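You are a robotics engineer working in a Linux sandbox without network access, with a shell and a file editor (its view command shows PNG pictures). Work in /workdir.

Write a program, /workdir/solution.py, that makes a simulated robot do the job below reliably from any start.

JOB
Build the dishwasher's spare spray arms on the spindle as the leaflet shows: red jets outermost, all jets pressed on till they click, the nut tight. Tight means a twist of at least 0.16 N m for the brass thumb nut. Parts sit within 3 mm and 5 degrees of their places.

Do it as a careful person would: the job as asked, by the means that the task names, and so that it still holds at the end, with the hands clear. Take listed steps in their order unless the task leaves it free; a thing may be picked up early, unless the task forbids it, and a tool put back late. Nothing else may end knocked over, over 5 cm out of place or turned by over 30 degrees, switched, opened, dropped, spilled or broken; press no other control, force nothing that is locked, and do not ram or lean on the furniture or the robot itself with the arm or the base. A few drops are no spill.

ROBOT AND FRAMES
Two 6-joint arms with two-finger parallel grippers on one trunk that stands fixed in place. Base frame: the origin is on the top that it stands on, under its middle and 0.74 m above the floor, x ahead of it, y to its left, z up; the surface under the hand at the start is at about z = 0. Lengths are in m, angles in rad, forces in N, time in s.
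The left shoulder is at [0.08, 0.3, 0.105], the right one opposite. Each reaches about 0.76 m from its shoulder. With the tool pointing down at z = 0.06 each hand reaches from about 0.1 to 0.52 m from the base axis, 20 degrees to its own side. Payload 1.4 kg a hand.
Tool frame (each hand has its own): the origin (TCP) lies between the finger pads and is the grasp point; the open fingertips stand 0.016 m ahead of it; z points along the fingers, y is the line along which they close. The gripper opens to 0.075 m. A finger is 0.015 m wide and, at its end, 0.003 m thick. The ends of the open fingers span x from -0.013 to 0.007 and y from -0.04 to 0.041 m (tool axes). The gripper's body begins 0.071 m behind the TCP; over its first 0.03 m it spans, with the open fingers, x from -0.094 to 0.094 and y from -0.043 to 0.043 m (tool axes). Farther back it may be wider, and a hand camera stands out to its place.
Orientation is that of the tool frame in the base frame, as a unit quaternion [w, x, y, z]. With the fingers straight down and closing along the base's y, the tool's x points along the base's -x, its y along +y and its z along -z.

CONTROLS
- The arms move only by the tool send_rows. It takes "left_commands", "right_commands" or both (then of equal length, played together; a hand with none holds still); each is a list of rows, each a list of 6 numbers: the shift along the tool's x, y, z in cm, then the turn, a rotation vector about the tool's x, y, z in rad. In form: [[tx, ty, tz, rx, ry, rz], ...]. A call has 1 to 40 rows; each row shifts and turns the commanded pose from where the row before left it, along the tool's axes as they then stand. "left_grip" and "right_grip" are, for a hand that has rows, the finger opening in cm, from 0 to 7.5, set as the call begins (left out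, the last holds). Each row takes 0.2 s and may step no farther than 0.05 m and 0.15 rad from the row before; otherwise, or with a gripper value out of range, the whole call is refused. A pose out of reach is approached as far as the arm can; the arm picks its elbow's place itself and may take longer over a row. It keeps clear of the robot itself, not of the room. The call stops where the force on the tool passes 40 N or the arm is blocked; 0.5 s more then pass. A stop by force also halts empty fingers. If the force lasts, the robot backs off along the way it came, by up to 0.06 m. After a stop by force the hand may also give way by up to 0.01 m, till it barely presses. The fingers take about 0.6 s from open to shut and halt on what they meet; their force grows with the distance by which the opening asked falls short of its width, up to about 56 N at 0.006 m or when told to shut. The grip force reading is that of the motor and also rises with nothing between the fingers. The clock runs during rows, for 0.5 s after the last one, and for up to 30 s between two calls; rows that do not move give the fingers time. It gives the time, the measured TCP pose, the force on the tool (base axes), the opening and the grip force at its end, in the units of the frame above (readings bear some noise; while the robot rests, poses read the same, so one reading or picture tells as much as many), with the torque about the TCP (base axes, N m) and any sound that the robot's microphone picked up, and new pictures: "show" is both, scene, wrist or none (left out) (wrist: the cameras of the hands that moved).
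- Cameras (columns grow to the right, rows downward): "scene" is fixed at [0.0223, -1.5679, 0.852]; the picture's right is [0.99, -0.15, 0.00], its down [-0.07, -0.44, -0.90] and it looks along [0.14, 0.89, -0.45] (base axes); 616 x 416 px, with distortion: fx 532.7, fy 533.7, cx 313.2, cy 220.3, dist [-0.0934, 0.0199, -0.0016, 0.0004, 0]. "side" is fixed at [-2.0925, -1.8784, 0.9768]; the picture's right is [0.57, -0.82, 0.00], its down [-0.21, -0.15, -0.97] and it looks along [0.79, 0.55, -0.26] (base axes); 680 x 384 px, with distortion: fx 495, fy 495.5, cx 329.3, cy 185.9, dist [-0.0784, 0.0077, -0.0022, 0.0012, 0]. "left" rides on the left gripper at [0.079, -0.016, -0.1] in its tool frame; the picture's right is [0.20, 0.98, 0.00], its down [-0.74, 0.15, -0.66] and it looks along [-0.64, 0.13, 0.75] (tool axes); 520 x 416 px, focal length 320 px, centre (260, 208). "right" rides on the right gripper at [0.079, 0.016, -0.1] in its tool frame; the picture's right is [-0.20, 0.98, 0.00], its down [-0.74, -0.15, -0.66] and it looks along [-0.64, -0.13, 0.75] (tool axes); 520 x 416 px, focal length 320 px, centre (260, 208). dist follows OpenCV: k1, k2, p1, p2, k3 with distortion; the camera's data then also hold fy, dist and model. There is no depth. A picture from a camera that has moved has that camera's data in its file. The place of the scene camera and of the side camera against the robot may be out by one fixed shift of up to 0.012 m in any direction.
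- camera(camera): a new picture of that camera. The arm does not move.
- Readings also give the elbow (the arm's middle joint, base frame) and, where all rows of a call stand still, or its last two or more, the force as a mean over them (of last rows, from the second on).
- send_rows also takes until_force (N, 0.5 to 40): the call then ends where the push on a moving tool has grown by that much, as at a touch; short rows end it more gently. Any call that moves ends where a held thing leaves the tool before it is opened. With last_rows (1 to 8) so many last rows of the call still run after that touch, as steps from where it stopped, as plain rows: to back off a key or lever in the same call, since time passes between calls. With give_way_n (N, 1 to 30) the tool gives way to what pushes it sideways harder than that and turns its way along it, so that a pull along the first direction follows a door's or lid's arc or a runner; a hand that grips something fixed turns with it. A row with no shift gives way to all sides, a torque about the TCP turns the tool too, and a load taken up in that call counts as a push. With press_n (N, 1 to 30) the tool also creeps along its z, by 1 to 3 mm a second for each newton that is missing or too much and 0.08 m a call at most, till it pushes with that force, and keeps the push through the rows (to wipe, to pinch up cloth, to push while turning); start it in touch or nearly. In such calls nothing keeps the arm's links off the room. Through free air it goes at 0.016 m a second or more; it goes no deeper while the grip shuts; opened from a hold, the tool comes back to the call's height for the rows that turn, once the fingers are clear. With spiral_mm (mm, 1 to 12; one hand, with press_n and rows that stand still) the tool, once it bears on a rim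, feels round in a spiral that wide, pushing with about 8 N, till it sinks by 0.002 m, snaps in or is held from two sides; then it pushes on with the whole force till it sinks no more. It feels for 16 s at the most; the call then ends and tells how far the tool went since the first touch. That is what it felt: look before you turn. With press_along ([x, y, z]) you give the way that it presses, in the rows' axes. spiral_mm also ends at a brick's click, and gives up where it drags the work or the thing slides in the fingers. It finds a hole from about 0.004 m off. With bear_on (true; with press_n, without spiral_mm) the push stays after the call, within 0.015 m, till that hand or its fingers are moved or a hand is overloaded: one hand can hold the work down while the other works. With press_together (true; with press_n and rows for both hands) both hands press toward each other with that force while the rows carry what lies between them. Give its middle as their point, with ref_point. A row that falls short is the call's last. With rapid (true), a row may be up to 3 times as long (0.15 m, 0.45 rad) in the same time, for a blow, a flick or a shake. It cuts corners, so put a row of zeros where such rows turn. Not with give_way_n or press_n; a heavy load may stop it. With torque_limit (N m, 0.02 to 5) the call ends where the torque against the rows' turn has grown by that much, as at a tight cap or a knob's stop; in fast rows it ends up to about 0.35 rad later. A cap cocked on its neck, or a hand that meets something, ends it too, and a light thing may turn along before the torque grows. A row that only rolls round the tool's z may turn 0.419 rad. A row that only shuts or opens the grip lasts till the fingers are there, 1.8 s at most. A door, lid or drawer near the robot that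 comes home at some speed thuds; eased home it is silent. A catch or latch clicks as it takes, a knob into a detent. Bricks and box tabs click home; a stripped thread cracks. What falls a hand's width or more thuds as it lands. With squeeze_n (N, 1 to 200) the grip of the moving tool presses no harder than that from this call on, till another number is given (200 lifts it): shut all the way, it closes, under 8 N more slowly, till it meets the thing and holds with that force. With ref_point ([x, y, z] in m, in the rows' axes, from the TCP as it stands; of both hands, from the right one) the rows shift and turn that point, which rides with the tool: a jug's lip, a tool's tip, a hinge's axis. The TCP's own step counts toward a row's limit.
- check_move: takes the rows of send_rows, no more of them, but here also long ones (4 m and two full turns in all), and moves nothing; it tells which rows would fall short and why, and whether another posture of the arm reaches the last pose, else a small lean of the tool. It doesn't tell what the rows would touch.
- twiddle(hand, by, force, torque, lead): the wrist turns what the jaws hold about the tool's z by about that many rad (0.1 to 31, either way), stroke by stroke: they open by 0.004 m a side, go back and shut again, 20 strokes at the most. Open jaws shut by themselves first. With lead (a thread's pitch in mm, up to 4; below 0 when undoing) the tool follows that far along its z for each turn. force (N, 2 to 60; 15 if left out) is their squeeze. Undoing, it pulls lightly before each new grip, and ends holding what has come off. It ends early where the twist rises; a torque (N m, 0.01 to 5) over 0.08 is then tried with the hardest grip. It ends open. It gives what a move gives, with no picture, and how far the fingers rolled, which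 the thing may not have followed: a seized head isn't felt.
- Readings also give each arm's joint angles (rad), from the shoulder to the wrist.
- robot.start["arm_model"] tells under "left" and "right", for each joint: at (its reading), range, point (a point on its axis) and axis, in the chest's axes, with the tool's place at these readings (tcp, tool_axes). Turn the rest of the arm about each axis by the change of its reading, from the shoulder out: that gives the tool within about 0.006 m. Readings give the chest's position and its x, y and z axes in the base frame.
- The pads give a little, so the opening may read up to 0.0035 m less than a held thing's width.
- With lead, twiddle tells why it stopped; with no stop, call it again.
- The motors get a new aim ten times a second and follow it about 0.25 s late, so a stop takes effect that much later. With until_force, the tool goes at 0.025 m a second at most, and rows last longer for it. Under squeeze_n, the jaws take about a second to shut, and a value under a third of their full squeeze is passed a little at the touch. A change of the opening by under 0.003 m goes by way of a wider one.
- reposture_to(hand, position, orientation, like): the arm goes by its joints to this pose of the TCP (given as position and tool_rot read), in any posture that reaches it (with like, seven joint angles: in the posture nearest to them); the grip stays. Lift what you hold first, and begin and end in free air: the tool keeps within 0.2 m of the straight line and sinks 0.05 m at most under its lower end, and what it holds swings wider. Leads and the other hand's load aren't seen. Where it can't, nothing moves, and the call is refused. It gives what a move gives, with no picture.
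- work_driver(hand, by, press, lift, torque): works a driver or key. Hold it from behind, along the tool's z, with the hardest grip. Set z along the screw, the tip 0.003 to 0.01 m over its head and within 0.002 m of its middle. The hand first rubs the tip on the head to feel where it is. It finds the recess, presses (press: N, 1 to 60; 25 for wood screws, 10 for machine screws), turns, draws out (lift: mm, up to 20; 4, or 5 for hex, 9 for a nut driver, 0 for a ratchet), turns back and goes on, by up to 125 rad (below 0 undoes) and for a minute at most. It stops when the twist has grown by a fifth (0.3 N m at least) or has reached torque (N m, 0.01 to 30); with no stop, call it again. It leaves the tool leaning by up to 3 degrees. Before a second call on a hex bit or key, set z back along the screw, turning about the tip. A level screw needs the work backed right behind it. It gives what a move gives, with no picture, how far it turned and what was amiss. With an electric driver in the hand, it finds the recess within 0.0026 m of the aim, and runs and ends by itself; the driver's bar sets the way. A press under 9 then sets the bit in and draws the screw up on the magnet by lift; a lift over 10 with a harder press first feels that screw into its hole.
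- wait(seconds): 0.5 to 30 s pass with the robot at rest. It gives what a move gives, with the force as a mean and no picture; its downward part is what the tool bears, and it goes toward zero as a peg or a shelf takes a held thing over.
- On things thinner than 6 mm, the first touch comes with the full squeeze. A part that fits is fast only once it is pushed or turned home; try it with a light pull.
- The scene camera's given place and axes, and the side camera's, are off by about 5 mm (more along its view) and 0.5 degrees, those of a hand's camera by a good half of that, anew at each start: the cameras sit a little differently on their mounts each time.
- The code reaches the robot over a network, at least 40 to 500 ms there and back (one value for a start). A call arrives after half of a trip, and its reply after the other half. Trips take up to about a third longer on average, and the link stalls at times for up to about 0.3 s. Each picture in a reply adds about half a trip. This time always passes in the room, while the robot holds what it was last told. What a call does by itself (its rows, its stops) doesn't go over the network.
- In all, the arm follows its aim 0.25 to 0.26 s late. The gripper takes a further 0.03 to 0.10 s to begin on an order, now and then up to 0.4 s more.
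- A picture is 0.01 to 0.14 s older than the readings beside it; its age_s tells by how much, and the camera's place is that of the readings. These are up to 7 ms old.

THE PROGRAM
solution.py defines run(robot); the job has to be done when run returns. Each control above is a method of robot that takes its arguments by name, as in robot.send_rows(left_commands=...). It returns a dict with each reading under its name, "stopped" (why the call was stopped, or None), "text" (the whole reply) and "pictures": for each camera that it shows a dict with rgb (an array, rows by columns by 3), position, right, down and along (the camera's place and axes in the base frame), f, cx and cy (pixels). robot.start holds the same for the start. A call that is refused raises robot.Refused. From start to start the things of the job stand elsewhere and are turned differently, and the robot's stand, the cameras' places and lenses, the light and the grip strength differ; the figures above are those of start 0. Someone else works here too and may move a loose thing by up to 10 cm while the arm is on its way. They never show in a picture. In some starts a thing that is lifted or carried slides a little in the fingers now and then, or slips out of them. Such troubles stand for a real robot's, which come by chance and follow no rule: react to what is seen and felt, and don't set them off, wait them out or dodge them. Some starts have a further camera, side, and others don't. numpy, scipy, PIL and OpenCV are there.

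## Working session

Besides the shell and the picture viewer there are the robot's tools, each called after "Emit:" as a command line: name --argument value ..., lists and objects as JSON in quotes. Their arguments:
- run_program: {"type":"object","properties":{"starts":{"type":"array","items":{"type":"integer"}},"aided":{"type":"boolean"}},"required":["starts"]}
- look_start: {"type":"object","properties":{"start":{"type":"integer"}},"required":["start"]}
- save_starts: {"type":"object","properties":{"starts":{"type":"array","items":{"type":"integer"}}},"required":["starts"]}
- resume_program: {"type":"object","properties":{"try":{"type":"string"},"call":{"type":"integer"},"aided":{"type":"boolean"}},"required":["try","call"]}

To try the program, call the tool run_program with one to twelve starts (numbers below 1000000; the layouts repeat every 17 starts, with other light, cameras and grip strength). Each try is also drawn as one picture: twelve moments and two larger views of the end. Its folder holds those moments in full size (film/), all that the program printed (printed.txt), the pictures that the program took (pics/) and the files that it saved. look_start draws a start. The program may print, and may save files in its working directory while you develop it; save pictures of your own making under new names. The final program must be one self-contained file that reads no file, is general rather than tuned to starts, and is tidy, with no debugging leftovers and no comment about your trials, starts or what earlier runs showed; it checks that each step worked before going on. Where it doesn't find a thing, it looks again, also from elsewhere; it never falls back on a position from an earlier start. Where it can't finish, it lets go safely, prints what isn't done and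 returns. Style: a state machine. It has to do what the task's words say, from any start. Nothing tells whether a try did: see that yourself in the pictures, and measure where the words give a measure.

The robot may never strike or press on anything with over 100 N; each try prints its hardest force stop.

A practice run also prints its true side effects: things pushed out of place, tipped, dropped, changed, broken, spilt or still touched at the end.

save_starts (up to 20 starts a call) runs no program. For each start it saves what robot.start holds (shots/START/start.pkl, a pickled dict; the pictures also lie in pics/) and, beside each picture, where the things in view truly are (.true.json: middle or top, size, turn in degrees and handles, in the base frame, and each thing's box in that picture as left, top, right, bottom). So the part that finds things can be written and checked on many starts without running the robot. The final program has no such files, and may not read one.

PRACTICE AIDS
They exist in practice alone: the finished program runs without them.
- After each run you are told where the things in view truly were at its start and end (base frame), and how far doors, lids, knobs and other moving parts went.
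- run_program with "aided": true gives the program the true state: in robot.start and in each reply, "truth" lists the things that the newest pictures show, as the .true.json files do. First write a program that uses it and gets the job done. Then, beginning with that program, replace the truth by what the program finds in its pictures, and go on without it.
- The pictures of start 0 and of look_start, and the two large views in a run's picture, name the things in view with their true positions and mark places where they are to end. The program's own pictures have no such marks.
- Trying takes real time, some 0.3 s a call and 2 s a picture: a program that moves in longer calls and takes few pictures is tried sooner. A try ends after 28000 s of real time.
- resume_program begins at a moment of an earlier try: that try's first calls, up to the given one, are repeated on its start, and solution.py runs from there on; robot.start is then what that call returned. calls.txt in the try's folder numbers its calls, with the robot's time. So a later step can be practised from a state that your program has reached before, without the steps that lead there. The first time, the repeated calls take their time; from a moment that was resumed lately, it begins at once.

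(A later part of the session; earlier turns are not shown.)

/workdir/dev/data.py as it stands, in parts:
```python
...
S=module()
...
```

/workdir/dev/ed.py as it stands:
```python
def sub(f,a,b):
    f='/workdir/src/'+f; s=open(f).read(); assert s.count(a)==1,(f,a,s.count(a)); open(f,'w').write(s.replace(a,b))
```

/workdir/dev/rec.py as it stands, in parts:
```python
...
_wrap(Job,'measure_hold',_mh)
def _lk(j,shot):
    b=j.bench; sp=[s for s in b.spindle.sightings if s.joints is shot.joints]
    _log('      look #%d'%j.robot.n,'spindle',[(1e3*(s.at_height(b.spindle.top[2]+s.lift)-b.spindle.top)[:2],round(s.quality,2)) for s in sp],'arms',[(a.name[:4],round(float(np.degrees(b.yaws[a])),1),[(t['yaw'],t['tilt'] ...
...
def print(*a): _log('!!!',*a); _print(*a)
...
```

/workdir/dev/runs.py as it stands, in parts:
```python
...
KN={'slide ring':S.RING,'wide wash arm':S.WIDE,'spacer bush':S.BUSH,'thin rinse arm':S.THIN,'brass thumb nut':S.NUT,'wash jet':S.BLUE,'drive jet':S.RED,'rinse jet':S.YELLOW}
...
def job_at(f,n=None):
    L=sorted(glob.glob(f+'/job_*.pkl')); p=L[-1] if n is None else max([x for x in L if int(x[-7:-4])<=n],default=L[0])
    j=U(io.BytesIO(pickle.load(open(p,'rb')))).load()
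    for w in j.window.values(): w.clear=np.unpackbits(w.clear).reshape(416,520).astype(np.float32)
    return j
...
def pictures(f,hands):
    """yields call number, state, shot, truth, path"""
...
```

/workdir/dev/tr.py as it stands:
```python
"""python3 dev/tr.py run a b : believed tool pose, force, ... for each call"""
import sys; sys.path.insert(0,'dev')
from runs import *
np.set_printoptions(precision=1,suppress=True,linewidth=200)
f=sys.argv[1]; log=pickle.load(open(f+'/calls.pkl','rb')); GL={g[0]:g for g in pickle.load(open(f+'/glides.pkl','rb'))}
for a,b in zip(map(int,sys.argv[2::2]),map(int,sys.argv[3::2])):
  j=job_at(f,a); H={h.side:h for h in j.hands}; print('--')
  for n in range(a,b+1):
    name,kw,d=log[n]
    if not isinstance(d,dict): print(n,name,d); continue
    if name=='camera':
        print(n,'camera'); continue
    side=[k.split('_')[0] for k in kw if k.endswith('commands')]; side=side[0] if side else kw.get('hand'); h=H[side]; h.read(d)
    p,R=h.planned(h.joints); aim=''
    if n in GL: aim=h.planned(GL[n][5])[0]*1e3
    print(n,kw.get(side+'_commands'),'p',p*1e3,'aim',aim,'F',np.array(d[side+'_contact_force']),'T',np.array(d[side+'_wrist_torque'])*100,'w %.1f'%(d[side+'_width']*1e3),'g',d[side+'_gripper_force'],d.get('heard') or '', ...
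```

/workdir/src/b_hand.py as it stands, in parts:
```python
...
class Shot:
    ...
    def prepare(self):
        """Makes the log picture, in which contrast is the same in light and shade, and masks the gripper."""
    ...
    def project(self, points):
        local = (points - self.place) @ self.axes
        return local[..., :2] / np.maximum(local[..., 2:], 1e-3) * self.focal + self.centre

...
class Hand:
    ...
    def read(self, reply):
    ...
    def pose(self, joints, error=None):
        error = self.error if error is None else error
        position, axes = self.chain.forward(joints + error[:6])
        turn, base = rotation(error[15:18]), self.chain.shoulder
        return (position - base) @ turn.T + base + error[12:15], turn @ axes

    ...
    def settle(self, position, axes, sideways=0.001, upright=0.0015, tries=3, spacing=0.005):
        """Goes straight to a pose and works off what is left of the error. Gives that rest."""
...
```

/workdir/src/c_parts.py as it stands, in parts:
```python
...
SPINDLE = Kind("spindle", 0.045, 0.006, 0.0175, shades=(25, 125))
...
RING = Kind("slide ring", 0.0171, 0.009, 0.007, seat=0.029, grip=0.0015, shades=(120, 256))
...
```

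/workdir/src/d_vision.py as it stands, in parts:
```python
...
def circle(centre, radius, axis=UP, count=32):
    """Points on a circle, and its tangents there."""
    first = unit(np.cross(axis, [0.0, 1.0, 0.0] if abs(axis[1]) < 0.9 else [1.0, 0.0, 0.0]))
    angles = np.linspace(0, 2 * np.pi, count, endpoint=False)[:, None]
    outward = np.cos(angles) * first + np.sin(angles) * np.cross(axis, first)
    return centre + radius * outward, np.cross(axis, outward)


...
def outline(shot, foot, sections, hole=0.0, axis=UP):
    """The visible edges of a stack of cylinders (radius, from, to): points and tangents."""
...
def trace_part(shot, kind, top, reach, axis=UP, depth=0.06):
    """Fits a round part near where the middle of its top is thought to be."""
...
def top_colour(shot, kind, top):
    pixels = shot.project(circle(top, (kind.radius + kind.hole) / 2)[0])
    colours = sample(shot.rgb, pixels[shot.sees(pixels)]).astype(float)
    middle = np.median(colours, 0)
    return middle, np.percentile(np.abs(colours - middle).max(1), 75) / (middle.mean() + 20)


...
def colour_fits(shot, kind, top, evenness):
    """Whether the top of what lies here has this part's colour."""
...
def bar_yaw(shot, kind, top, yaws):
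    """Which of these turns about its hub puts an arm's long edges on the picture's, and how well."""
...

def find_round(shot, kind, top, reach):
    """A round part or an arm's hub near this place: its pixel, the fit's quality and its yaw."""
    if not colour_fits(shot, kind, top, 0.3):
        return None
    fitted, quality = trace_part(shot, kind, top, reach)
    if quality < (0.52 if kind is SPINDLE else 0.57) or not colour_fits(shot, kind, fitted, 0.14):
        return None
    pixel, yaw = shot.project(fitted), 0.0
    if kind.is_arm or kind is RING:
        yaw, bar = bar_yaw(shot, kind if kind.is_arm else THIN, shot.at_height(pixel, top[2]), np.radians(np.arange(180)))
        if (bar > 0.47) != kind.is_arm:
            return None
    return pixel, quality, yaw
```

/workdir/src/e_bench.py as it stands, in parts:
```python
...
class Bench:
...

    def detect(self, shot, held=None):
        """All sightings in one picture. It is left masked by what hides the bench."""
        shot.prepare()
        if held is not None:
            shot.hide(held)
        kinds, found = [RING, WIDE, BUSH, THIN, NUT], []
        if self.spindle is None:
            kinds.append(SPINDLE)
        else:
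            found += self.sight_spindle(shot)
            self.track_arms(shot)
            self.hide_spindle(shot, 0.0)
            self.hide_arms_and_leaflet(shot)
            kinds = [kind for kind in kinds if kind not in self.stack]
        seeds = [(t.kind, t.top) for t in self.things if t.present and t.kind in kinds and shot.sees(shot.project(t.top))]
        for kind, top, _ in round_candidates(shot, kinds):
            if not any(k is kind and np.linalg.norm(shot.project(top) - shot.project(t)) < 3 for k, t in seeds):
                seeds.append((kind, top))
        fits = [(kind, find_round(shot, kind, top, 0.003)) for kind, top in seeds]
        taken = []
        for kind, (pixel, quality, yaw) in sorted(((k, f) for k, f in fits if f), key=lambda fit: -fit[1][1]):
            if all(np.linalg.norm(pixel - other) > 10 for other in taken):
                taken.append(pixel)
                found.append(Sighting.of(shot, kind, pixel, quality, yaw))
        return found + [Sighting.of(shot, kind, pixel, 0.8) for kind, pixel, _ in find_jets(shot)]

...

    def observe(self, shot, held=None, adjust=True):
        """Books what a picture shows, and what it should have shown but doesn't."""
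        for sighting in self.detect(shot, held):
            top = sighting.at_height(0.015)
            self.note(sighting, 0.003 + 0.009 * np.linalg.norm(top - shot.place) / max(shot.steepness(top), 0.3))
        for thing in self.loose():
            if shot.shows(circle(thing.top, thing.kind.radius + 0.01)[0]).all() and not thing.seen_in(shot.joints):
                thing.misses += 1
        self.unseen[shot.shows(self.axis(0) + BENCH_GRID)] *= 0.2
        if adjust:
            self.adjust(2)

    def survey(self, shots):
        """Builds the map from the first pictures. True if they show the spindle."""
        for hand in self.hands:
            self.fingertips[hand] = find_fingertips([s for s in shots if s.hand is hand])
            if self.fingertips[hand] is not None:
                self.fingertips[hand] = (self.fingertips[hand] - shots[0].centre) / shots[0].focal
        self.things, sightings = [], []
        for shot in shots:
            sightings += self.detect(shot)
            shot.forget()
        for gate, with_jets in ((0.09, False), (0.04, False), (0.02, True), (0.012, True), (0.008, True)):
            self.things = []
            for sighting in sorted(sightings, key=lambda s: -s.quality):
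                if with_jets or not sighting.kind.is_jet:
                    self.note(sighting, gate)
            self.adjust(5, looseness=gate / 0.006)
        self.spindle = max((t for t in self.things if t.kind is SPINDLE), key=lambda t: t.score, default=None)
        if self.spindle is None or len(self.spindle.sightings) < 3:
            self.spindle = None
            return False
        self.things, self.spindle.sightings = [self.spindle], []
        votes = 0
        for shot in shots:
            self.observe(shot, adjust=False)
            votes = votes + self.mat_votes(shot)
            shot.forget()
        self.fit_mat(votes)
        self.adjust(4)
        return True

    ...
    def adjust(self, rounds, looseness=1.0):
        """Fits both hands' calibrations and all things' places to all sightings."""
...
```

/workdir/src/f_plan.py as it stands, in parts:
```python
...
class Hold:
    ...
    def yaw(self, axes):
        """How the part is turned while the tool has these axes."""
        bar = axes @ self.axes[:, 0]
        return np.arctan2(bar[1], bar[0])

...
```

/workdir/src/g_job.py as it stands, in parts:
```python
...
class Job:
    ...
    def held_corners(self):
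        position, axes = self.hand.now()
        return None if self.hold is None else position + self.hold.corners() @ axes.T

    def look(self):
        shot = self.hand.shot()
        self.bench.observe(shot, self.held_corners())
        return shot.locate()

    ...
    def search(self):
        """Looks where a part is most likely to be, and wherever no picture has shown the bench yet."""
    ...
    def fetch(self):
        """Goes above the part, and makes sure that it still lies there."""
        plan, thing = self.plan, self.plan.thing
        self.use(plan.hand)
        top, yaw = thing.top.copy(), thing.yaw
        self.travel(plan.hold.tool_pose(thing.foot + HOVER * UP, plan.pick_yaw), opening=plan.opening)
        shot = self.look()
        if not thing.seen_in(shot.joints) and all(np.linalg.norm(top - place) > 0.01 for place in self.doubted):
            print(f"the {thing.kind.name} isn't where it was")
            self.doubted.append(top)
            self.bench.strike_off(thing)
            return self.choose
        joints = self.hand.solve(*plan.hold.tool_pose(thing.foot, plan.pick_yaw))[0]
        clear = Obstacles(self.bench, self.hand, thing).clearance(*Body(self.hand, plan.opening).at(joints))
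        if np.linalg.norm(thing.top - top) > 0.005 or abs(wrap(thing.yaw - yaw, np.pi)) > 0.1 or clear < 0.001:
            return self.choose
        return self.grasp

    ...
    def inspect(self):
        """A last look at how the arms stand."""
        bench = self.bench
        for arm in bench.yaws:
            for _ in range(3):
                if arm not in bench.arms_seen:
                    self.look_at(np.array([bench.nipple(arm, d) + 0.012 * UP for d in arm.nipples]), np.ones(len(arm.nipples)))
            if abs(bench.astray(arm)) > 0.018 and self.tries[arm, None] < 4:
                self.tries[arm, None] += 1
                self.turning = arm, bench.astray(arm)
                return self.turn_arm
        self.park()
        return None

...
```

```bash
cd /workdir && sed -i 's/abs(bench.astray(arm)) > 0.018/abs(bench.astray(arm)) > 0.02/' src/g_job.py && cat > dev/ev_hover.py <<'E'
"""in FETCH pictures: is the planned thing, where truth has it, detected?"""
import sys; sys.path.insert(0,'dev')
from runs import *
ims=[]; tot=0
for f in sys.argv[1:]:
    j=job_at(f); txt=open(f+'/log.txt').read()
    want={int(m[2]):m[1] for m in re.finditer(r'plan (\w+ \w+(?: (?:arm|jet|nut))?) (?:left|right).*\n.*FETCH\n(?:.*settle.*\n)*.*look #(\d+)',txt)}
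    for n,st,s,truth,p in pictures(f,j.hands):
        if n not in want: continue
        kind=[k for k in S.PARTS if k.name==want[n]][0]
        if kind.is_jet: continue
        P,R=s.hand.pose(s.joints); T=[t for t in truth if KN.get(t['name']) is kind and np.linalg.norm(t['centre'][:2]-P[:2])<.03]
        if not T: continue
        top=np.array(T[0]['centre'][:2]+[T[0]['foot_top_z'][1]]); s.prepare(); tot+=1
        if S.find_round(s,kind,top,.003) is None:
            fit,q=S.trace_part(s,kind,top,.003)
            print(f,n,kind.name,'tilt',T[0]['tilt'],'col',S.colour_fits(s,kind,top,.3),S.colour_fits(s,kind,fit,.14),S.top_colour(s,kind,fit),'q %.2f'%q,'bar',S.bar_yaw(s,kind if kind.is_arm else S.THIN,top,np.radians(np.arange(180))))
            ims.append(s.rgb[...,::-1])
print(tot)
if ims: cv2.imwrite('/tmp/m.png',np.hstack(ims[:4]))
E
python3 dev/ev_hover.py runs/028_start* runs/027_start*
```

```text
runs/028_start30 106 slide ring tilt 0 col True False (array([204., 194., 184.]), np.float64(0.1658878504672897)) q 0.85 bar (np.float64(2.6237588324539436), 0.2257510941123501)
runs/028_start30 117 slide ring tilt 0 col True False (array([204.5, 194.5, 184. ]), np.float64(0.17262830482115085)) q 0.86 bar (np.float64(2.5182274542359186), 0.23036511201364707)
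runs/028_start31 104 slide ring tilt 0 col False False (array([124., 120., 112.]), np.float64(0.016225961538461536)) q 0.86 bar (np.float64(2.4207050207386307), 0.39799515558457466)
runs/028_start31 120 slide ring tilt 0 col False False (array([116. , 112.5, 105. ]), np.float64(0.02382465057179161)) q 0.85 bar (np.float64(2.801042478135963), 0.3922242468849749)
runs/028_start35 138 slide ring tilt 0 col True False (array([174.5, 166.5, 159.5]), np.float64(0.16458519179304193)) q 0.82 bar (np.float64(0.5896396991035355), 0.19322160066997152)
runs/028_start35 150 slide ring tilt 0 col True False (array([199.5, 191. , 182. ]), np.float64(0.14940711462450593)) q 0.84 bar (np.float64(0.6099604207042624), 0.19595797374729323)
runs/028_start42 148 wide wash arm tilt 2 col True False (array([75. , 85. , 92.5]), np.float64(0.216)) q 0.74 bar (np.float64(1.9975500302599303), 0.4908999316512)
runs/028_start42 160 wide wash arm tilt 2 col True False (array([74. , 84.5, 91. ]), np.float64(0.2665589660743134)) q 0.74 bar (np.float64(1.9986898931794794), 0.5200391122725623)
runs/028_start42 503 brass thumb nut tilt 0 col False False (array([76.5, 62. , 19.5]), np.float64(0.6880733944954129)) q 0.88 bar (np.float64(1.60636591072485), 0.27264295280259504)
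runs/028_start42 531 brass thumb nut tilt 0 col True False (array([77. , 64.5, 24. ]), np.float64(0.6818181818181819)) q 0.81 bar (np.float64(1.7439326140642957), 0.2219291477240155)
runs/028_start45 151 wide wash arm tilt 1 col True True (array([139.5, 133.5, 134. ]), np.float64(0.022483940042826552)) q 0.73 bar (np.float64(0.2930317065338978), 0.47023109445997535)
runs/028_start45 366 thin rinse arm tilt 2 col True False (array([138., 131., 131.]), np.float64(0.15652173913043477)) q 0.75 bar (np.float64(1.0633983806152196), 0.6412250377699776)
runs/028_start45 373 thin rinse arm tilt 2 col True False (array([125.5, 119. , 119.5]), np.float64(0.169811320754717)) q 0.72 bar (np.float64(1.0693223408771997), 0.6535582664507856)
runs/028_start46 146 wide wash arm tilt 0 col True False (array([101. , 105.5, 117. ]), np.float64(0.1877444589308996)) q 0.78 bar (np.float64(1.6983326712919824), 0.4332927378575161)
runs/028_start46 154 wide wash arm tilt 0 col True False (array([ 96.5, 101.5, 112. ]), np.float64(0.1722972972972973)) q 0.79 bar (np.float64(1.7028367512194387), 0.4083695188540987)
runs/027_start19 186 wide wash arm tilt 0 col True True (array([88., 93., 97.]), np.float64(0.07322485207100592)) q 0.69 bar (np.float64(3.0199291305272524), 0.3578739108941624)
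runs/027_start19 192 wide wash arm tilt 0 col True True (array([80. , 85.5, 90. ]), np.float64(0.06774960380348653)) q 0.69 bar (np.float64(3.024585871877225), 0.4540780424631702)
runs/027_start21 390 thin rinse arm tilt 1 col False False (array([68.5, 79.5, 71.5]), np.float64(0.5661896243291592)) q 0.35 bar (np.float64(0.008039722452952201), 0.7459237665644464)
runs/027_start22 163 wide wash arm tilt 0 col True True (array([143.5, 147.5, 145.5]), np.float64(0.09969788519637462)) q 0.71 bar (np.float64(0.15078383328793832), 0.43033507019079503)
runs/027_start22 385 thin rinse arm tilt 0 col True False (array([100. , 105.5, 106. ]), np.float64(0.15040376850605652)) q 0.82 bar (np.float64(1.3876085956632067), 0.805007811683975)
runs/027_start22 400 thin rinse arm tilt 0 col True False (array([ 94., 100., 100.]), np.float64(0.1440677966101695)) q 0.79 bar (np.float64(1.3792997634746786), 0.8141989740824749)
runs/027_start23 316 spacer bush tilt 0 col False True (array([41., 40., 38.]), np.float64(0.0335195530726257)) q 0.82 bar (np.float64(0.07446700882553013), 0.33395146132346637)
runs/027_start23 335 thin rinse arm tilt 2 col False False (array([117.5, 117.5, 117. ]), np.float64(0.5934466019417477)) q 0.33 bar (np.float64(1.2961114380803849), 0.4556760219312615)
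runs/027_start28 397 thin rinse arm tilt 2 col True False (array([ 90.,  96., 100.]), np.float64(0.15390173410404626)) q 0.70 bar (np.float64(1.1091725010736548), 0.5062955600398831)
runs/027_start28 403 thin rinse arm tilt 2 col True False (array([ 89.5,  95. , 100. ]), np.float64(0.1567489114658926)) q 0.74 bar (np.float64(1.1047660857478367), 0.5338166859739115)
runs/027_start28 511 brass thumb nut tilt 0 col False False (array([99., 82., 30.]), np.float64(0.5562730627306274)) q 0.40 bar (np.float64(1.0777653881130007), 0.15891064633842086)
runs/027_start29 146 wide wash arm tilt 0 col True False (array([113.5, 118.5, 127.5]), np.float64(0.16805721096543508)) q 0.78 bar (np.float64(1.6975700674582324), 0.4428822986402649)
runs/027_start29 151 wide wash arm tilt 0 col True False (array([113. , 118.5, 128. ]), np.float64(0.17163289630512518)) q 0.79 bar (np.float64(1.6972949670517785), 0.4233512808708373)
runs/027_start29 465 brass thumb nut tilt 180 col True False (array([110.5,  83. ,  28.5]), np.float64(0.3803191489361702)) q 0.74 bar (np.float64(1.876742487268139), 0.19025115335082882)
runs/027_start29 482 brass thumb nut tilt 180 col True False (array([105.5,  78.5,  27.5]), np.float64(0.36187845303867405)) q 0.74 bar (np.float64(1.8792360825448784), 0.18494844356421392)
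runs/027_start29 541 brass thumb nut tilt 180 col True False (array([106.5,  81.5,  32. ]), np.float64(0.29464285714285715)) q 0.73 bar (np.float64(2.5698058829900154), 0.08886278717760913)
runs/027_start29 553 brass thumb nut tilt 180 col True False (array([112. ,  85. ,  32.5]), np.float64(0.2823834196891192)) q 0.76 bar (np.float64(2.5031113128091493), 0.106138547644242)
runs/027_start29 567 brass thumb nut tilt 180 col True False (array([120.5,  94.5,  36.5]), np.float64(0.31781701444622795)) q 0.77 bar (np.float64(2.4928507811269984), 0.09177238631171922)
runs/027_start29 579 brass thumb nut tilt 180 col True False (array([126.5,  97. ,  38. ]), np.float64(0.30326594090202175)) q 0.76 bar (np.float64(2.5217231179053945), 0.11440736973313817)
151
```

```bash
cd /workdir && cat > /tmp/e.py <<'E'
import sys; sys.path.insert(0,'dev')
from ed import sub
sub('d_vision.py','''def find_round(shot, kind, top, reach):
    """A round part or an arm's hub near this place: its pixel, the fit's quality and its yaw."""
    if not colour_fits(shot, kind, top, 0.3):
        return None
    fitted, quality = trace_part(shot, kind, top, reach)
    if quality < (0.52 if kind is SPINDLE else 0.57) or not colour_fits(shot, kind, fitted, 0.14):
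        return None
''','''def find_round(shot, kind, top, expected=False):
    """A round part or an arm's hub near this place: its pixel, the fit's quality and its yaw.
    Of an expected part a good outline is proof enough, whatever shadows fall on it."""
    if not expected and not colour_fits(shot, kind, top, 0.3):
        return None
    fitted, quality = trace_part(shot, kind, top, 0.003)
    sure = expected and quality > 0.66
    if not sure and (quality < (0.52 if kind is SPINDLE else 0.57) or not colour_fits(shot, kind, fitted, 0.14)):
        return None
''')
sub('d_vision.py','''        if (bar > 0.47) != kind.is_arm:''','''        if (bar > (0.33 if sure and kind.is_arm else 0.47)) != kind.is_arm:''')
sub('e_bench.py','''        fits = [(kind, find_round(shot, kind, top, 0.003)) for kind, top in seeds]''','''        fits = [(kind, find_round(shot, kind, top, expected is not None and top is expected.top)) for kind, top in seeds]''')
sub('e_bench.py','def detect(self, shot, held=None):','def detect(self, shot, held=None, expected=None):')
sub('e_bench.py','def observe(self, shot, held=None, adjust=True):','def observe(self, shot, held=None, expected=None):')
sub('e_bench.py','in self.detect(shot, held):','in self.detect(shot, held, expected):')
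sub('e_bench.py','''        if adjust:
            self.adjust(2)
''','')
sub('e_bench.py','self.observe(shot, adjust=False)','self.observe(shot)')
sub('g_job.py','''    def look(self):
        shot = self.hand.shot()
        self.bench.observe(shot, self.held_corners())
''','''    def look(self, expected=None):
        shot = self.hand.shot()
        self.bench.observe(shot, self.held_corners(), expected)
        self.bench.adjust(2)
''')
sub('g_job.py','''        shot = self.look()
        if not thing.seen_in''','''        shot = self.look(thing)
        if not thing.seen_in''')
E
python3 /tmp/e.py; sed -i 's/def _lk(j,shot):/def _lk(j,shot,*a):/' dev/rec.py; sed -i 's/S.find_round(s,kind,top,.003)/S.find_round(s,kind,top,True)/' dev/ev_hover.py; python3 dev/ev_hover.py runs/028_start* runs/027_start*; sed -n 8,50p runs/028_start35/log.txt | cut -c1-200;  sed -n 8,45p runs/028_start33/log.txt | cut -c1-200
```

```text
runs/027_start21 390 thin rinse arm tilt 1 col False False (array([68.5, 79.5, 71.5]), np.float64(0.5661896243291592)) q 0.35 bar (np.float64(0.008039722452952201), 0.7459237665644464)
runs/027_start23 335 thin rinse arm tilt 2 col False False (array([117.5, 117.5, 117. ]), np.float64(0.5934466019417477)) q 0.33 bar (np.float64(1.2961114380803849), 0.4556760219312615)
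runs/027_start28 511 brass thumb nut tilt 0 col False False (array([99., 82., 30.]), np.float64(0.5562730627306274)) q 0.40 bar (np.float64(1.0777653881130007), 0.15891064633842086)
151
#85 t=162 cpu=32 GRASP
      settle #86 z 31 miss [ 0.8 -0.5  2.5] sag [ 1.  4. -0. -3. -6. -1.]
      settle #87 z 21 miss [-0.1  0.1 -0.4] sag [-0.  3. -0. -3. -8. -1.]
      held #89 shift [-1.6  0.2 -2. ] foot [-1.   0.2 16.2] w 32.0 true-believed [-0.6  3.4 -0.9] tilt 0 yaw 30.0
#89 t=173 cpu=32 CARRY
      settle #94 z 140 miss [-0.3  1.2 -2.3] sag [-3. -9. -4. -2.  3.  2.]
      look #95 spindle [(array([-0.6,  0.8]), 0.69)] arms [] new []
      held #95 shift [ 0.  -0.1  0. ] foot [-1.   0.1 16.2] w 32.0 true-believed [ 1.5 -0.9 -1.1] tilt 1 yaw -75.0
      goal shift [-0.5  0.8 -0.3] 
#95 t=190 cpu=32 THREAD
      settle #96 z 131 miss [-0.3  0.2  0.2] sag [-3. -8. -5. -2.  3. -1.]
      settle #97 z 118 miss [0.2 0.1 1.7] sag [-3. -5. -3. -2.  3. -4.]
      settle #99 z 108 miss [ 0.6 -0.   8.2] sag [ -2.  21.  12. -14.   5.   1.]
      settle #102 z 108 miss [0.6 0.5 8.1] sag [ -5.  23.  10. -11.   2.  -3.]
      settle #105 z 108 miss [0.7 0.7 8.1] sag [ -8.  23.  10. -11.  -3.  -6.]
!!! the slide ring doesn't slide down
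#106 t=238 cpu=33 CARRY
      settle #110 z 140 miss [-1.1  1.8 -2.1] sag [-5. -8. -2. -4.  4.  2.]
      look #111 spindle [(array([0.2, 1.2]), 0.65)] arms [] new []
      held #111 shift [-0.   0.2  0. ] foot [-1.   0.3 16.2] w 32.0 true-believed [-0.6 -3.4 -2. ] tilt 1 yaw -119.0
      goal shift [ 0.3  1.1 -0.3] 
#111 t=246 cpu=33 THREAD
      settle #113 z 131 miss [ 0.3  0.1 -0.4] sag [-6. -9. -3.  1.  3. -1.]
      settle #114 z 118 miss [-0.1 -0.2  1.4] sag [-7. -7. -2. -1.  0. -2.]
      settle #116 z 108 miss [ 0.4 -0.5  8.3] sag [ -2.  20.  13. -13.   5.   1.]
      settle #119 z 108 miss [0.1 1.1 8.4] sag [-6. 24.  8. -8.  7. -2.]
      settle #122 z 108 miss [ 0.4 -0.3  8.3] sag [ -5.  22.  11. -11.   1.  -1.]
!!! the slide ring doesn't slide down
#123 t=297 cpu=34 FIND_SPOT
#123 t=297 cpu=34 CARRY
      settle #127 z 59 miss [-0.8  0.2  0.9] sag [-4. -1. -2.  0.  3.  1.]
      look #128 spindle [] arms [] new []
      held #128 shift [-0.1 -0.  -0.2] foot [-1.1  0.3 16. ] w 32.0 true-believed [ 3.4 -0.7 -2.3] tilt 0 yaw -75.0
#128 t=308 cpu=34 PUT_DOWN
      settle #130 z 19 miss [ 0.7 -0.5  2.4] sag [ 1.  9. -0. -5.  6.  4.]
      look #133 spindle [] arms [] new [('slide ring', array([242.2,  46.2,  12. ]))]
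#133 t=322 cpu=35 CHOOSE
   plan slide ring right cost 0.8 tilt 0.30 open 48 at [242.2  46.2  12. ] yaw 90 -> [ 390.8 -260.1   29. ] 
#133 t=322 cpu=35 FETCH
      settle #137 z 62 miss [ 0.2 -1.2 -2.7] sag [ 3. -9. -3. -1. -5. -4.]
      look #138 spindle [] arms [] new []
!!! the slide ring isn't where it was
    true-believed [ 0.6 -0.2  0.5] tilt 0 yaw -75.0
#85 t=173 cpu=32 GRASP
      settle #86 z 31 miss [-0.3 -0.9  2. ] sag [-2.  7.  1. -4.  1.  3.]
      settle #87 z 22 miss [ 0.2 -0.5 -0.1] sag [-3.  9. -1. -0.  1.  3.]
      held #89 shift [-0.  -0.5  0. ] foot [ 1.8 -0.5 19.2] w 31.6 true-believed [ 0.5 -2.   0.4] tilt 0 yaw -134.0
#89 t=185 cpu=32 CARRY
      settle #94 z 143 miss [ 0.3  0.7 -2.3] sag [  0. -15.  -2.  -3.  -8.  -6.]
      look #95 spindle [(array([-0., -0.]), 0.73)] arms [] new []
      held #95 shift [-0.   0.1 -0.1] foot [ 1.8 -0.4 19.1] w 31.6 true-believed [ 0.3 -2.  -1. ] tilt 0 yaw -178.0
      goal shift [-0. -0. -0.] 
#95 t=200 cpu=33 THREAD
      settle #96 z 134 miss [ 0.7  0.4 -0.7] sag [  3. -17.  -1.  -2.  -6.  -6.]
      settle #97 z 121 miss [-0.5 -0.5  0.6] sag [  2. -16.   0.  -4.  -4.  -5.]
      settle #99 z 111 miss [-1.3  0.5  4.8] sag [ -2.   3.   1. -11.  -8.   3.]
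      settle #102 z 111 miss [-1.   1.4  4.5] sag [  0.   6.  -6.  -6. -10.   5.]
      settle #105 z 111 miss [-0.9  1.3  4.8] sag [ -1.  10.  -7.  -1. -11.   3.]
!!! the slide ring doesn't slide down
#106 t=249 cpu=33 CARRY
      settle #110 z 143 miss [-0.6  0.2  0.1] sag [ 1. -8.  0. -3. -0.  1.]
      look #111 spindle [(array([0.8, 1.1]), 0.75)] arms [] new []
      held #111 shift [0.  0.1 0. ] foot [ 1.8 -0.3 19.1] w 31.8 true-believed [-0.3 -3.6 -1. ] tilt 0 yaw -180.0
      goal shift [ 0.8  1.1 -0. ] 
#111 t=257 cpu=34 THREAD
      settle #114 z 134 miss [-0.2 -0.7  1.4] sag [-6. -9.  1. -4. -2. -4.]
      settle #115 z 121 miss [-0.7  0.1 -1.8] sag [ -7. -11.  -1.  -4.  -4.  -6.]
      settle #117 z 111 miss [-1.   1.6  2.5] sag [ -3.   1.  -3. -12.  -0.  -1.]
      settle #119 z 51 miss [-2.   0.8 -0.1] sag [ -2.   7.  -1. -25.   2.  -3.]
#121 t=297 cpu=34 CHECK_STACK
      look #122 spindle [(array([0.6, 0.2]), 0.82)] arms [] new []
#122 t=297 cpu=35 CHOOSE
   plan yellow rinse jet right cost 1.0 tilt 0.15 open 28 at [388.1 -50.   18. ] yaw 15 -> [238.2 -80.    3. ] aside
#122 t=297 cpu=42 FETCH
      settle #127 z 64 miss [-1.  -0.5  1.2] sag [ 1.  5. -4.  1.  3.  2.]
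      look #128 spindle [(array([-0.1, -0.9]), 0.88)] arms [] new []
    true-believed [-1.2 -0.7  0.5] tilt 0 yaw 19.0
#128 t=321 cpu=43 GRASP
      settle #129 z 37 miss [-0.1 -0.6  0.6] sag [ 2.  7. -7.  2.  4.  1.]
      settle #131 z 24 miss [-0.1 -0.2 -0.9] sag [ 0.  7. -5.  1.  4. -3.]
      held #133 shift [-0.6 -0.1 -0.7] foot [ 0.3 -0.1 19.8] w 12.1 true-believed [-2.1  0.2 -0.1] tilt 0 yaw 21.0
```

```bash
cd /workdir && cat > /tmp/a.py <<'E'
import sys; sys.path.insert(0,'dev')
from runs import *
W={'runs/028_start35':[89,95],'runs/028_start33':[89,95]}
ims=[]
for f,N in W.items():
    j=job_at(f,130); B=j.bench; txt=open(f+'/log.txt').read()
    for n,st,s,truth,p in pictures(f,j.hands):
        if n not in N: continue
        foot=np.array([float(x) for x in re.search(r'held #%d .*foot \[(.*?)\]'%n,txt)[1].split()])*1e-3
        P,R=s.hand.pose(s.joints); t=[t for t in truth if t['name']=='slide ring'][0]; tf=np.array(t['centre'])-[0,0,.0045]
        print(f,n,'believed',foot*1e3,'true',(tf-P)@R*1e3,'tilt',np.arccos(-R[2,2]),'cam',s.hand.error[6:12]*1e3)
        K=4; s.prepare(); c=s.project(P+R@foot).astype(int); im=cv2.resize(s.rgb[c[1]-70:c[1]+70,c[0]-80:c[0]+80],None,fx=K,fy=K,interpolation=cv2.INTER_CUBIC)
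        for ft,col in ((P+R@foot,(255,0,0)),(tf,(0,255,0))):
            pts,_=S.outline(s,ft,S.RING.sections,S.RING.hole)
            for u in s.project(pts): cv2.circle(im,tuple(int(v) for v in (u-c+[80,70]+.5)*K),1,col,-1)
        ims.append(im)
cv2.imwrite('/tmp/m.png',np.vstack([np.hstack(ims[:2]),np.hstack(ims[2:])])[...,::-1])
E
python3 /tmp/a.py
```

```text
runs/028_start35 89 believed [-1.   0.2 16.2] true [-4.35 -0.31 17.53] tilt 0.14770140602375628 cam [-2.34  2.25  6.82  0.22 -9.35  9.08]
runs/028_start35 95 believed [-1.   0.1 16.2] true [-2.35 -0.65 17.12] tilt 0.1418854313449725 cam [-2.34  2.25  6.82  0.22 -9.35  9.08]
runs/028_start33 89 believed [ 1.8 -0.5 19.2] true [ 0.85 -2.65 18.54] tilt 0.3018211255117098 cam [ 1.42  3.96 -4.16  6.72  5.39  3.67]
runs/028_start33 95 believed [ 1.8 -0.4 19.1] true [ 0.5  -1.37 20.54] tilt 0.29348159269902446 cam [ 1.42  3.96 -4.16  6.72  5.39  3.67]
```

View /tmp/m.png

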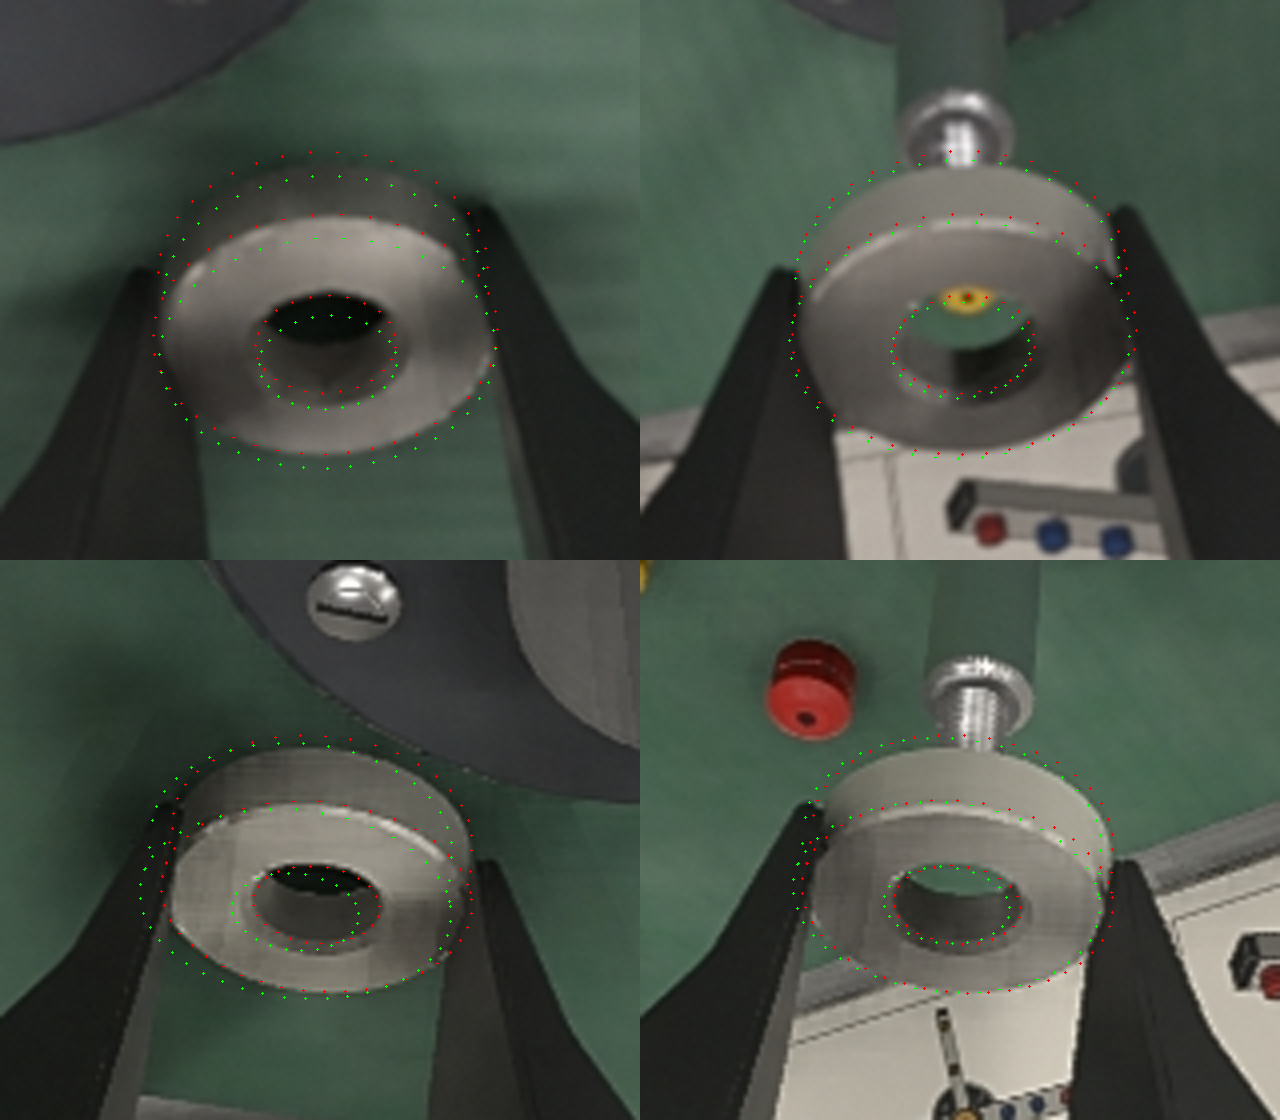

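```bash
cd /workdir && cat > dev/ev_press.py <<'E'
import sys,re,numpy as np,pickle
np.set_printoptions(precision=1,suppress=True,linewidth=200)
V=lambda s:np.array([float(x) for x in s.split()])
for f in sys.argv[1:]:
    txt=open(f+'/log.txt').read()
    for m in re.finditer(r'held #(\d+) shift (.*?) foot .*true-believed \[(.*?)\] tilt (\d+).*\n\s+goal shift \[(.*?)\] true-goal \[(.*?)\]\n#(\d+) .*PRESS\n((?:[ !].*\n)*)',txt):
        e=V(m[3])-V(m[6]); fail="didn't click" in m[8]; h=re.search(r'#(\d+) HEARD snap',m[8]); s=re.findall(r'settle #(\d+)',m[8])
        k=int(h[1])-int(s[0]) if h and s else -1
        p=re.findall(r'plan (\w+) .*? (left|right) cost .*? tilt (\S+)',txt[:m.start()])[-1]
        if fail or k>4: print(f[-7:],m[1],p,'FAIL' if fail else 'late %d'%k,'err',e,'held',V(m[3]),'tilt',m[4],'goal shift',V(m[5]),'true-goal',V(m[6]))
E
python3 dev/ev_press.py runs/028_start*; grep -c PRESS runs/028_start*/log.txt | tr '\n' ' '
```

```text
start30 423 ('yellow', 'right', '0.30') FAIL err [-1.1  0.4  2.1] held [-1.2 -0.7  1.3] tilt 0 goal shift [ 0.8 -0.4  0.8] true-goal [-0.1 -1.1 -0.8]
start30 452 ('yellow', 'right', '0.30') late 13 err [-1.7  1.1  1.9] held [-1.9  0.4  0.9] tilt 0 goal shift [ 0.9 -0.4  1. ] true-goal [-0.2 -0.7 -1. ]
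start31 267 ('blue', 'right', '0.45') FAIL err [ 0.2 -1.5 -0.3] held [-0.8 -1.4 -0.2] tilt 2 goal shift [-0.8  0.  -0.1] true-goal [-1.   0.1  0.1]
start34 294 ('red', 'left', '0.15') late 5 err [-0.3  1.1 -0.6] held [-0.7 -0.5  0.4] tilt 1 goal shift [-0.5  1.4 -1. ] true-goal [-0.4 -1.6  1. ]
start34 461 ('yellow', 'right', '0.30') FAIL err [-2.2  0.6  1.5] held [-2.8 -1.2  1.7] tilt 0 goal shift [-0.2 -0.6 -0.2] true-goal [-0.6 -1.8  0.2]
start34 491 ('yellow', 'right', '0.30') late 7 err [-3.3  0.7  1.5] held [-3.7 -1.1  1.8] tilt 0 goal shift [-0.4 -0.5 -0.3] true-goal [-0.4 -1.8  0.3]
start34 531 ('yellow', 'left', '0.80') late 10 err [ 0.  -0.7  1.1] held [-1.1 -1.8  0.2] tilt 3 goal shift [ 0.3 -0.1  0.9] true-goal [-1.1 -1.1 -0.9]
start35 267 ('blue', 'right', '0.15') FAIL err [0.3 0.9 0. ] held [-2.3  0.9  0.6] tilt 1 goal shift [ 1.4  0.5 -0.6] true-goal [-2.6 -0.   0.6]
start35 297 ('blue', 'right', '0.15') FAIL err [-0.3  0.6 -1.6] held [-2.9 -0.9 -0.3] tilt 0 goal shift [-0.6  1.9 -1.3] true-goal [-2.6 -1.5  1.3]
start35 438 ('blue', 'right', '0.15') FAIL err [-0.6  0.5 -1. ] held [-2.1  1.9 -0.1] tilt 1 goal shift [-1.3 -1.  -0.9] true-goal [-1.5  1.4  0.9]
start35 469 ('blue', 'right', '0.15') late 13 err [ 0.  -0.3 -1.5] held [-2.2  1.5 -0.7] tilt 0 goal shift [ 2.2 -1.2 -0.8] true-goal [-2.2  1.8  0.8]
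start35 526 ('red', 'right', '0.45') late 9 err [ 0.  -1.4  0.3] held [-1.7 -0.7  0.5] tilt 1 goal shift [-0.  -0.1 -0.2] true-goal [-1.7  0.7  0.2]
start41 543 ('yellow', 'left', '0.30') FAIL err [-6.8 19.3 -2.9] held [-6.6  4.1 -2.9] tilt 7 goal shift [0. 0. 0.] true-goal [  0.2 -15.2   0. ]
start41 581 ('yellow', 'left', '0.30') FAIL err [-8.1 22.2 -5.1] held [-7.9  7.  -5.1] tilt 9 goal shift [0. 0. 0.] true-goal [  0.2 -15.2   0. ]
start42 216 ('blue', 'right', '0.15') late 5 err [-0.1 -1.1 -0.1] held [ 0.1 -2.1 -0.2] tilt 1 goal shift [-0.4  0.2  0.1] true-goal [ 0.2 -1.  -0.1]
start42 412 ('yellow', 'right', '0.30') late 5 err [-1.6  0.8  2.3] held [-2.7 -0.2  1. ] tilt 1 goal shift [ 1.2 -0.1  1.3] true-goal [-1.1 -1.  -1.3]
start42 461 ('yellow', 'right', '0.45') FAIL err [-1.6 -1.   1. ] held [-1.6 -1.9  0.9] tilt 0 goal shift [ 0.1 -0.   0.1] true-goal [ 0.  -0.9 -0.1]
start43 222 ('blue', 'left', '0.45') FAIL err [ 1.   2.1 -0.4] held [ 0.7  2.1 -0.3] tilt 0 goal shift [-1.  -0.1 -0.1] true-goal [-0.3 -0.   0.1]
start43 484 ('yellow', 'right', '0.45') late 7 err [-0.5  0.8  0.2] held [-1.5 -1.2 -0.1] tilt 0 goal shift [ 0.2 -0.3  0.3] true-goal [-1.  -2.  -0.3]
start46 420 ('yellow', 'left', '0.45') late 7 err [0.9 0.4 0.5] held [-0.7 -0.2 -0.7] tilt 2 goal shift [0.9 0.5 1.2] true-goal [-1.6 -0.6 -1.2]
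start46 450 ('yellow', 'left', '0.80') FAIL err [-1.6 -0.3  0.2] held [-2.4  0.2  0.4] tilt 4 goal shift [ 0.2 -4.1 -0.2] true-goal [-0.8  0.5  0.2]
start46 480 ('yellow', 'left', '0.80') FAIL err [-1.7  5.8  0.3] held [-2.3  0.1  0.3] tilt 2 goal shift [0. 0. 0.] true-goal [-0.6 -5.7  0. ]
start46 539 ('yellow', 'left', '0.30') FAIL err [-0.6  0.3  1.1] held [-2.1  0.9  0.3] tilt 2 goal shift [0.8 0.2 0.8] true-goal [-1.5  0.6 -0.8]
start46 571 ('yellow', 'left', '0.30') FAIL err [-1.3  0.1  0.8] held [-2.6  1.2  0.1] tilt 4 goal shift [0.7 0.2 0.7] true-goal [-1.3  1.1 -0.7]
start46 626 ('yellow', 'left', '0.45') late 5 err [-2.1  0.   0.9] held [-3.1 -0.   0.5] tilt 1 goal shift [0.3 0.3 0.4] true-goal [-1.  -0.  -0.4]
runs/028_start30/log.txt:11 runs/028_start31/log.txt:11 runs/028_start32/log.txt:9 runs/028_start33/log.txt:0 runs/028_start34/log.txt:11 runs/028_start35/log.txt:13 runs/028_start37/log.txt:10 runs/028_start41/log.txt:12 runs/028_start42/log.txt:11 runs/028_start43/log.txt:11 runs/028_start45/log.txt:10 runs/028_start46/log.txt:14 
```

```bash
cd /workdir && python3 dev/tr.py runs/028_start35 267 312 2>&1 | cut -c1-150; sed -n 158,185p runs/028_start35/log.txt | cut -c1-200
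```

```text
--
267 camera
268 17 p [ 391.  -311.5   86.5] aim [ 390.9 -312.1   86. ] F [-1.3 -0.7 -0.5] T [ 4. -1.  3.] w 16.6 g 49.4  
269 15 p [ 391.5 -312.2   85.5] aim [ 390.9 -312.1   86. ] F [-0.9 -0.1 -0.1] T [ 3. -3.  3.] w 16.6 g 49.8  
270 12 p [ 392.5 -313.3   80.4] aim [ 390.9 -312.1   73. ] F [1.5 1.4 4.2] T [-4. 11. -3.] w 16.6 g 50.6  
271 7 p [ 392.8 -313.1   79.9] aim [ 390.9 -312.1   69. ] F [0.9 0.1 5.9] T [ 0. 14.  3.] w 16.6 g 49.8  
272 8 p [ 393.3 -313.    79.9] aim [ 390.9 -312.1   65. ] F [-1.3 -0.5  6.3] T [-1. 17.  4.] w 16.6 g 50.1  
273 7 p [ 393.6 -312.8   79.5] aim [ 390.9 -312.1   61. ] F [-1.7 -0.3  8.8] T [-1. 18. -3.] w 16.6 g 50.0  
274 11 p [ 393.7 -313.4   80.2] aim [ 390.9 -312.1   71. ] F [-1.3  1.   4.2] T [-3.  3.  0.] w 16.6 g 50.2  
275 8 p [ 394.1 -311.3   80.2] aim [ 391.1 -306.1   71. ] F [-0.6 -0.9  3.3] T [-7.  0.  4.] w 16.6 g 49.2  
276 12 p [ 393.4 -315.    80.2] aim [ 390.7 -318.1   71. ] F [2.1 1.8 5. ] T [-1. 14. -4.] w 16.6 g 49.7  
277 8 p [ 393.9 -313.3   80.3] aim [ 390.9 -312.1   71. ] F [ 1.3 -0.3  5.3] T [ 7. 10.  9.] w 16.6 g 49.9  
278 9 p [ 394.2 -313.7   79.7] aim [ 390.9 -312.1   65. ] F [-0.6  0.1  7.5] T [ 2. 18. -4.] w 16.6 g 49.8  
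279 8 p [ 394.3 -313.6   79.5] aim [ 390.9 -312.1   59. ] F [-2.5 -0.2  9.8] T [ 0. 18. -2.] w 16.6 g 50.0  
280 12 p [ 394.7 -313.5   80.2] aim [ 390.9 -312.1   71. ] F [-3.9  0.2  3.6] T [ 9. -1.  3.] w 16.6 g 50.0  
281 10 p [ 395.1 -311.1   80.4] aim [ 391.2 -303.1   71. ] F [ 0.2 -1.7  5.3] T [-9.  6.  5.] w 16.6 g 50.3  
282 15 p [ 394.3 -317.4   80.3] aim [ 390.6 -321.1   71. ] F [4.2 2.3 6.2] T [ 5. 12. -2.] w 16.6 g 50.0  
283 10 p [ 394.4 -315.1   79.9] aim [ 390.9 -312.1   71. ] F [-1.6 -0.8  3.9] T [ 8.  5. -2.] w 16.6 g 50.3  
284 10 p [ 394.5 -315.2   79.4] aim [ 390.9 -312.1   63. ] F [0.  1.  8.3] T [-1. 20. -1.] w 16.6 g 50.4  
285 8 p [ 395.1 -315.2   79.1] aim [ 390.9 -312.1   56.9] F [-1.2 -0.3 12.2] T [ 0. 24. -3.] w 16.6 g 50.4  
286 8 p [ 395.8 -314.7   78.6] aim [ 390.9 -312.1   50.9] F [-3.5  0.5 12.8] T [ 2. 29.  2.] w 16.6 g 50.0  
287 14 p [ 396.4 -315.3   80. ] aim [ 390.9 -312.1   67. ] F [-0.5  0.2  5.8] T [7. 3. 1.] w 16.6 g 50.0  
288 10 p [ 395.6 -315.5   80.8] aim [ 390.9 -312.1   75. ] F [-0.5 -0.5  1.9] T [ 3. -1. -1.] w 16.6 g 50.2  
289 7 p [ 393.7 -315.4   81.4] aim [ 390.9 -312.1   79. ] F [-1.1 -0.9 -0.9] T [ 5. -7. -1.] w 16.6 g 49.3  
290 7 p [ 391.2 -315.2   83. ] aim [ 390.9 -312.1   83. ] F [ 0.   0.  -1.4] T [10. -4.  3.] w 16.6 g 49.7  
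291 7 p [ 389.6 -316.2   84.1] aim [ 390.9 -312.1   87. ] F [ 0.8  0.2 -1. ] T [-2.  1. -3.] w 16.6 g 49.8  
292 5 p [ 392.7 -316.3   97.5] aim [ 390.9 -312.1   99. ] F [ 0.2  0.  -1.9] T [-2. -9. -4.] w 16.6 g 49.8  
293 4 p [ 390.  -315.6  114.7] aim [ 390.9 -312.1  119. ] F [-2.3  0.2 -3.2] T [-2. -6.  1.] w 16.6 g 50.3  
294 3 p [ 389.5 -315.4  114.9] aim  F [ 1.6 -0.4 -1.1] T [ 3. -8.  1.] w 16.6 g 49.5  
295 None p [ 389.6 -315.2  114.9] aim  F [-0.4 -0.7 -1.3] T [ 0. -5.  4.] w 16.6 g 49.8  
296 17 p [ 389.5 -314.7   98.8] aim [ 389.6 -312.6   99.5] F [ 0.2 -0.4 -0.4] T [-2.  2.  3.] w 16.6 g 49.8  
297 camera
298 17 p [ 391.2 -310.8   86.6] aim [ 391.9 -310.6   85.1] F [-1.7 -0.6 -0.8] T [-2.  2.  2.] w 16.6 g 50.4  
299 12 p [ 393.3 -310.8   80.2] aim [ 391.9 -310.6   72.1] F [-1.   0.1  4.6] T [-5. 13.  0.] w 16.6 g 50.2  
300 7 p [ 393.6 -311.    79.7] aim [ 391.9 -310.6   68.1] F [-2.2 -0.3  5. ] T [-7. 10.  4.] w 16.6 g 49.9  
301 8 p [ 393.8 -310.5   79.5] aim [ 391.9 -310.6   64.1] F [-4.5 -0.7  7.5] T [-4. 10.  4.] w 16.6 g 50.2  
302 7 p [ 394.2 -310.2   79.2] aim [ 391.9 -310.6   60.1] F [-3.9  0.6  8.9] T [-5. 18.  1.] w 16.6 g 49.8  
303 11 p [ 394.9 -310.4   80.1] aim [ 391.9 -310.6   70.1] F [-5.5  0.1  2.9] T [-6.  5.  0.] w 16.6 g 49.5  
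304 8 p [ 395.3 -308.7   80.2] aim [ 391.8 -304.6   70.1] F [ 0.4 -1.1  6.3] T [-7. 11.  4.] w 16.6 g 50.1  
305 12 p [ 395.1 -312.2   80.2] aim [ 392.  -316.6   70.1] F [-3.   1.   4.2] T [ 5.  5. -1.] w 16.6 g 49.9  
306 8 p [ 395.3 -310.1   80.2] aim [ 391.9 -310.6   70.1] F [-1.6 -0.7  5.6] T [-3.  9. -2.] w 16.6 g 50.2  
307 9 p [ 395.5 -310.1   79.6] aim [ 391.9 -310.6   64.1] F [-3.2 -0.5  6.8] T [-2. 14.  2.] w 16.6 g 50.2  
308 8 p [ 395.9 -310.3   79.4] aim [ 391.9 -310.6   58.1] F [-1.9  0.4 11.1] T [-6. 21.  1.] w 16.6 g 49.9  
309 12 p [ 395.9 -310.3   80.4] aim [ 391.9 -310.6   70.1] F [-0.1  0.3  5. ] T [ 3.  5. -1.] w 16.6 g 50.2  
310 10 p [ 396.6 -307.4   80.1] aim [ 391.7 -301.6   70.1] F [-0.3 -1.3  3.8] T [-6.  3.  3.] w 16.6 g 50.4  
311 15 p [ 396.  -312.4   80.5] aim [ 392.1 -319.6   70.1] F [-1.2  2.1  4.7] T [ 6.  5. -6.] w 16.6 g 50.3  
312 10 p [ 396.  -310.    80.2] aim [ 391.9 -310.6   70.1] F [ 0.8 -1.   4.7] T [9. 2. 2.] w 16.6 g 49.4  
      held #262 shift [-0.7 -0.4 -1. ] foot [ 0.1 -0.4 19.8] w 16.6 true-believed [-1.8 -0.5  0.5] tilt 0 yaw 145.0
#262 t=684 cpu=63 CARRY
      settle #266 z 100 miss [-0.7  2.1 -1.7] sag [-2. -0. -3. -2.  4.  2.]
      look #267 spindle [(array([0.7, 0.5]), 0.81)] arms [] new []
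      held #267 shift [-0.   0.1 -0.1] foot [ 0.  -0.3 19.8] w 16.6 true-believed [-2.3  0.9  0.6] tilt 1 yaw 40.0
      goal shift [ 1.4  0.5 -0.6] true-goal [-2.6 -0.   0.6]
#267 t=697 cpu=65 PRESS
      settle #269 z 86 miss [ 0.6  0.7 -0.5] sag [-6. -1. -2. -2.  3. -1.]
!!! the blue wash jet didn't click
#292 t=761 cpu=65 CARRY
      settle #296 z 100 miss [-0.2 -2.4 -0.8] sag [ 0. -4.  1. -3. -2. -0.]
      look #297 spindle [(array([0.5, 2.6]), 0.87)] arms [('wide', 91.1, [(90.0, 0)])] new []
      held #297 shift [-0.  0. -0.] foot [ 0.  -0.3 19.7] w 16.6 true-believed [-2.9 -0.9 -0.3] tilt 0 yaw 40.0
      goal shift [-0.6  1.9 -1.3] true-goal [-2.6 -1.5  1.3]
#297 t=769 cpu=66 PRESS
      settle #298 z 85 miss [-0.8 -0.2  1.6] sag [-0.  0.  0. -5. -4. -1.]
!!! the blue wash jet didn't click
#321 t=829 cpu=66 FIND_SPOT
#321 t=829 cpu=66 CARRY
      settle #325 z 63 miss [ 1.3 -1.6 -0.7] sag [ 3. -1. -0. -3. -5. -0.]
      look #326 spindle [] arms [('wide', 89.4, [(90.0, 0)])] new []
      held #326 shift [ 0. -0. -0.] foot [ 0.  -0.3 19.7] w 16.6 true-believed [-1.5 -0.5  1. ] tilt 1 yaw 176.0
#326 t=842 cpu=67 PUT_DOWN
      settle #327 z 23 miss [0.2 1.1 0.1] sag [ 2. -4.  2. -3. -4.  2.]
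      look #330 spindle [] arms [] new [('blue wash jet', array([ 239.3, -105.1,   18. ]))]
#330 t=853 cpu=67 CHOOSE
   plan blue wash jet right cost 0.6 tilt 0.15 open 32 at [ 239.3 -105.1   18. ] yaw 45 -> [ 390.6 -315.4   56. ] 
#330 t=853 cpu=68 FETCH
```

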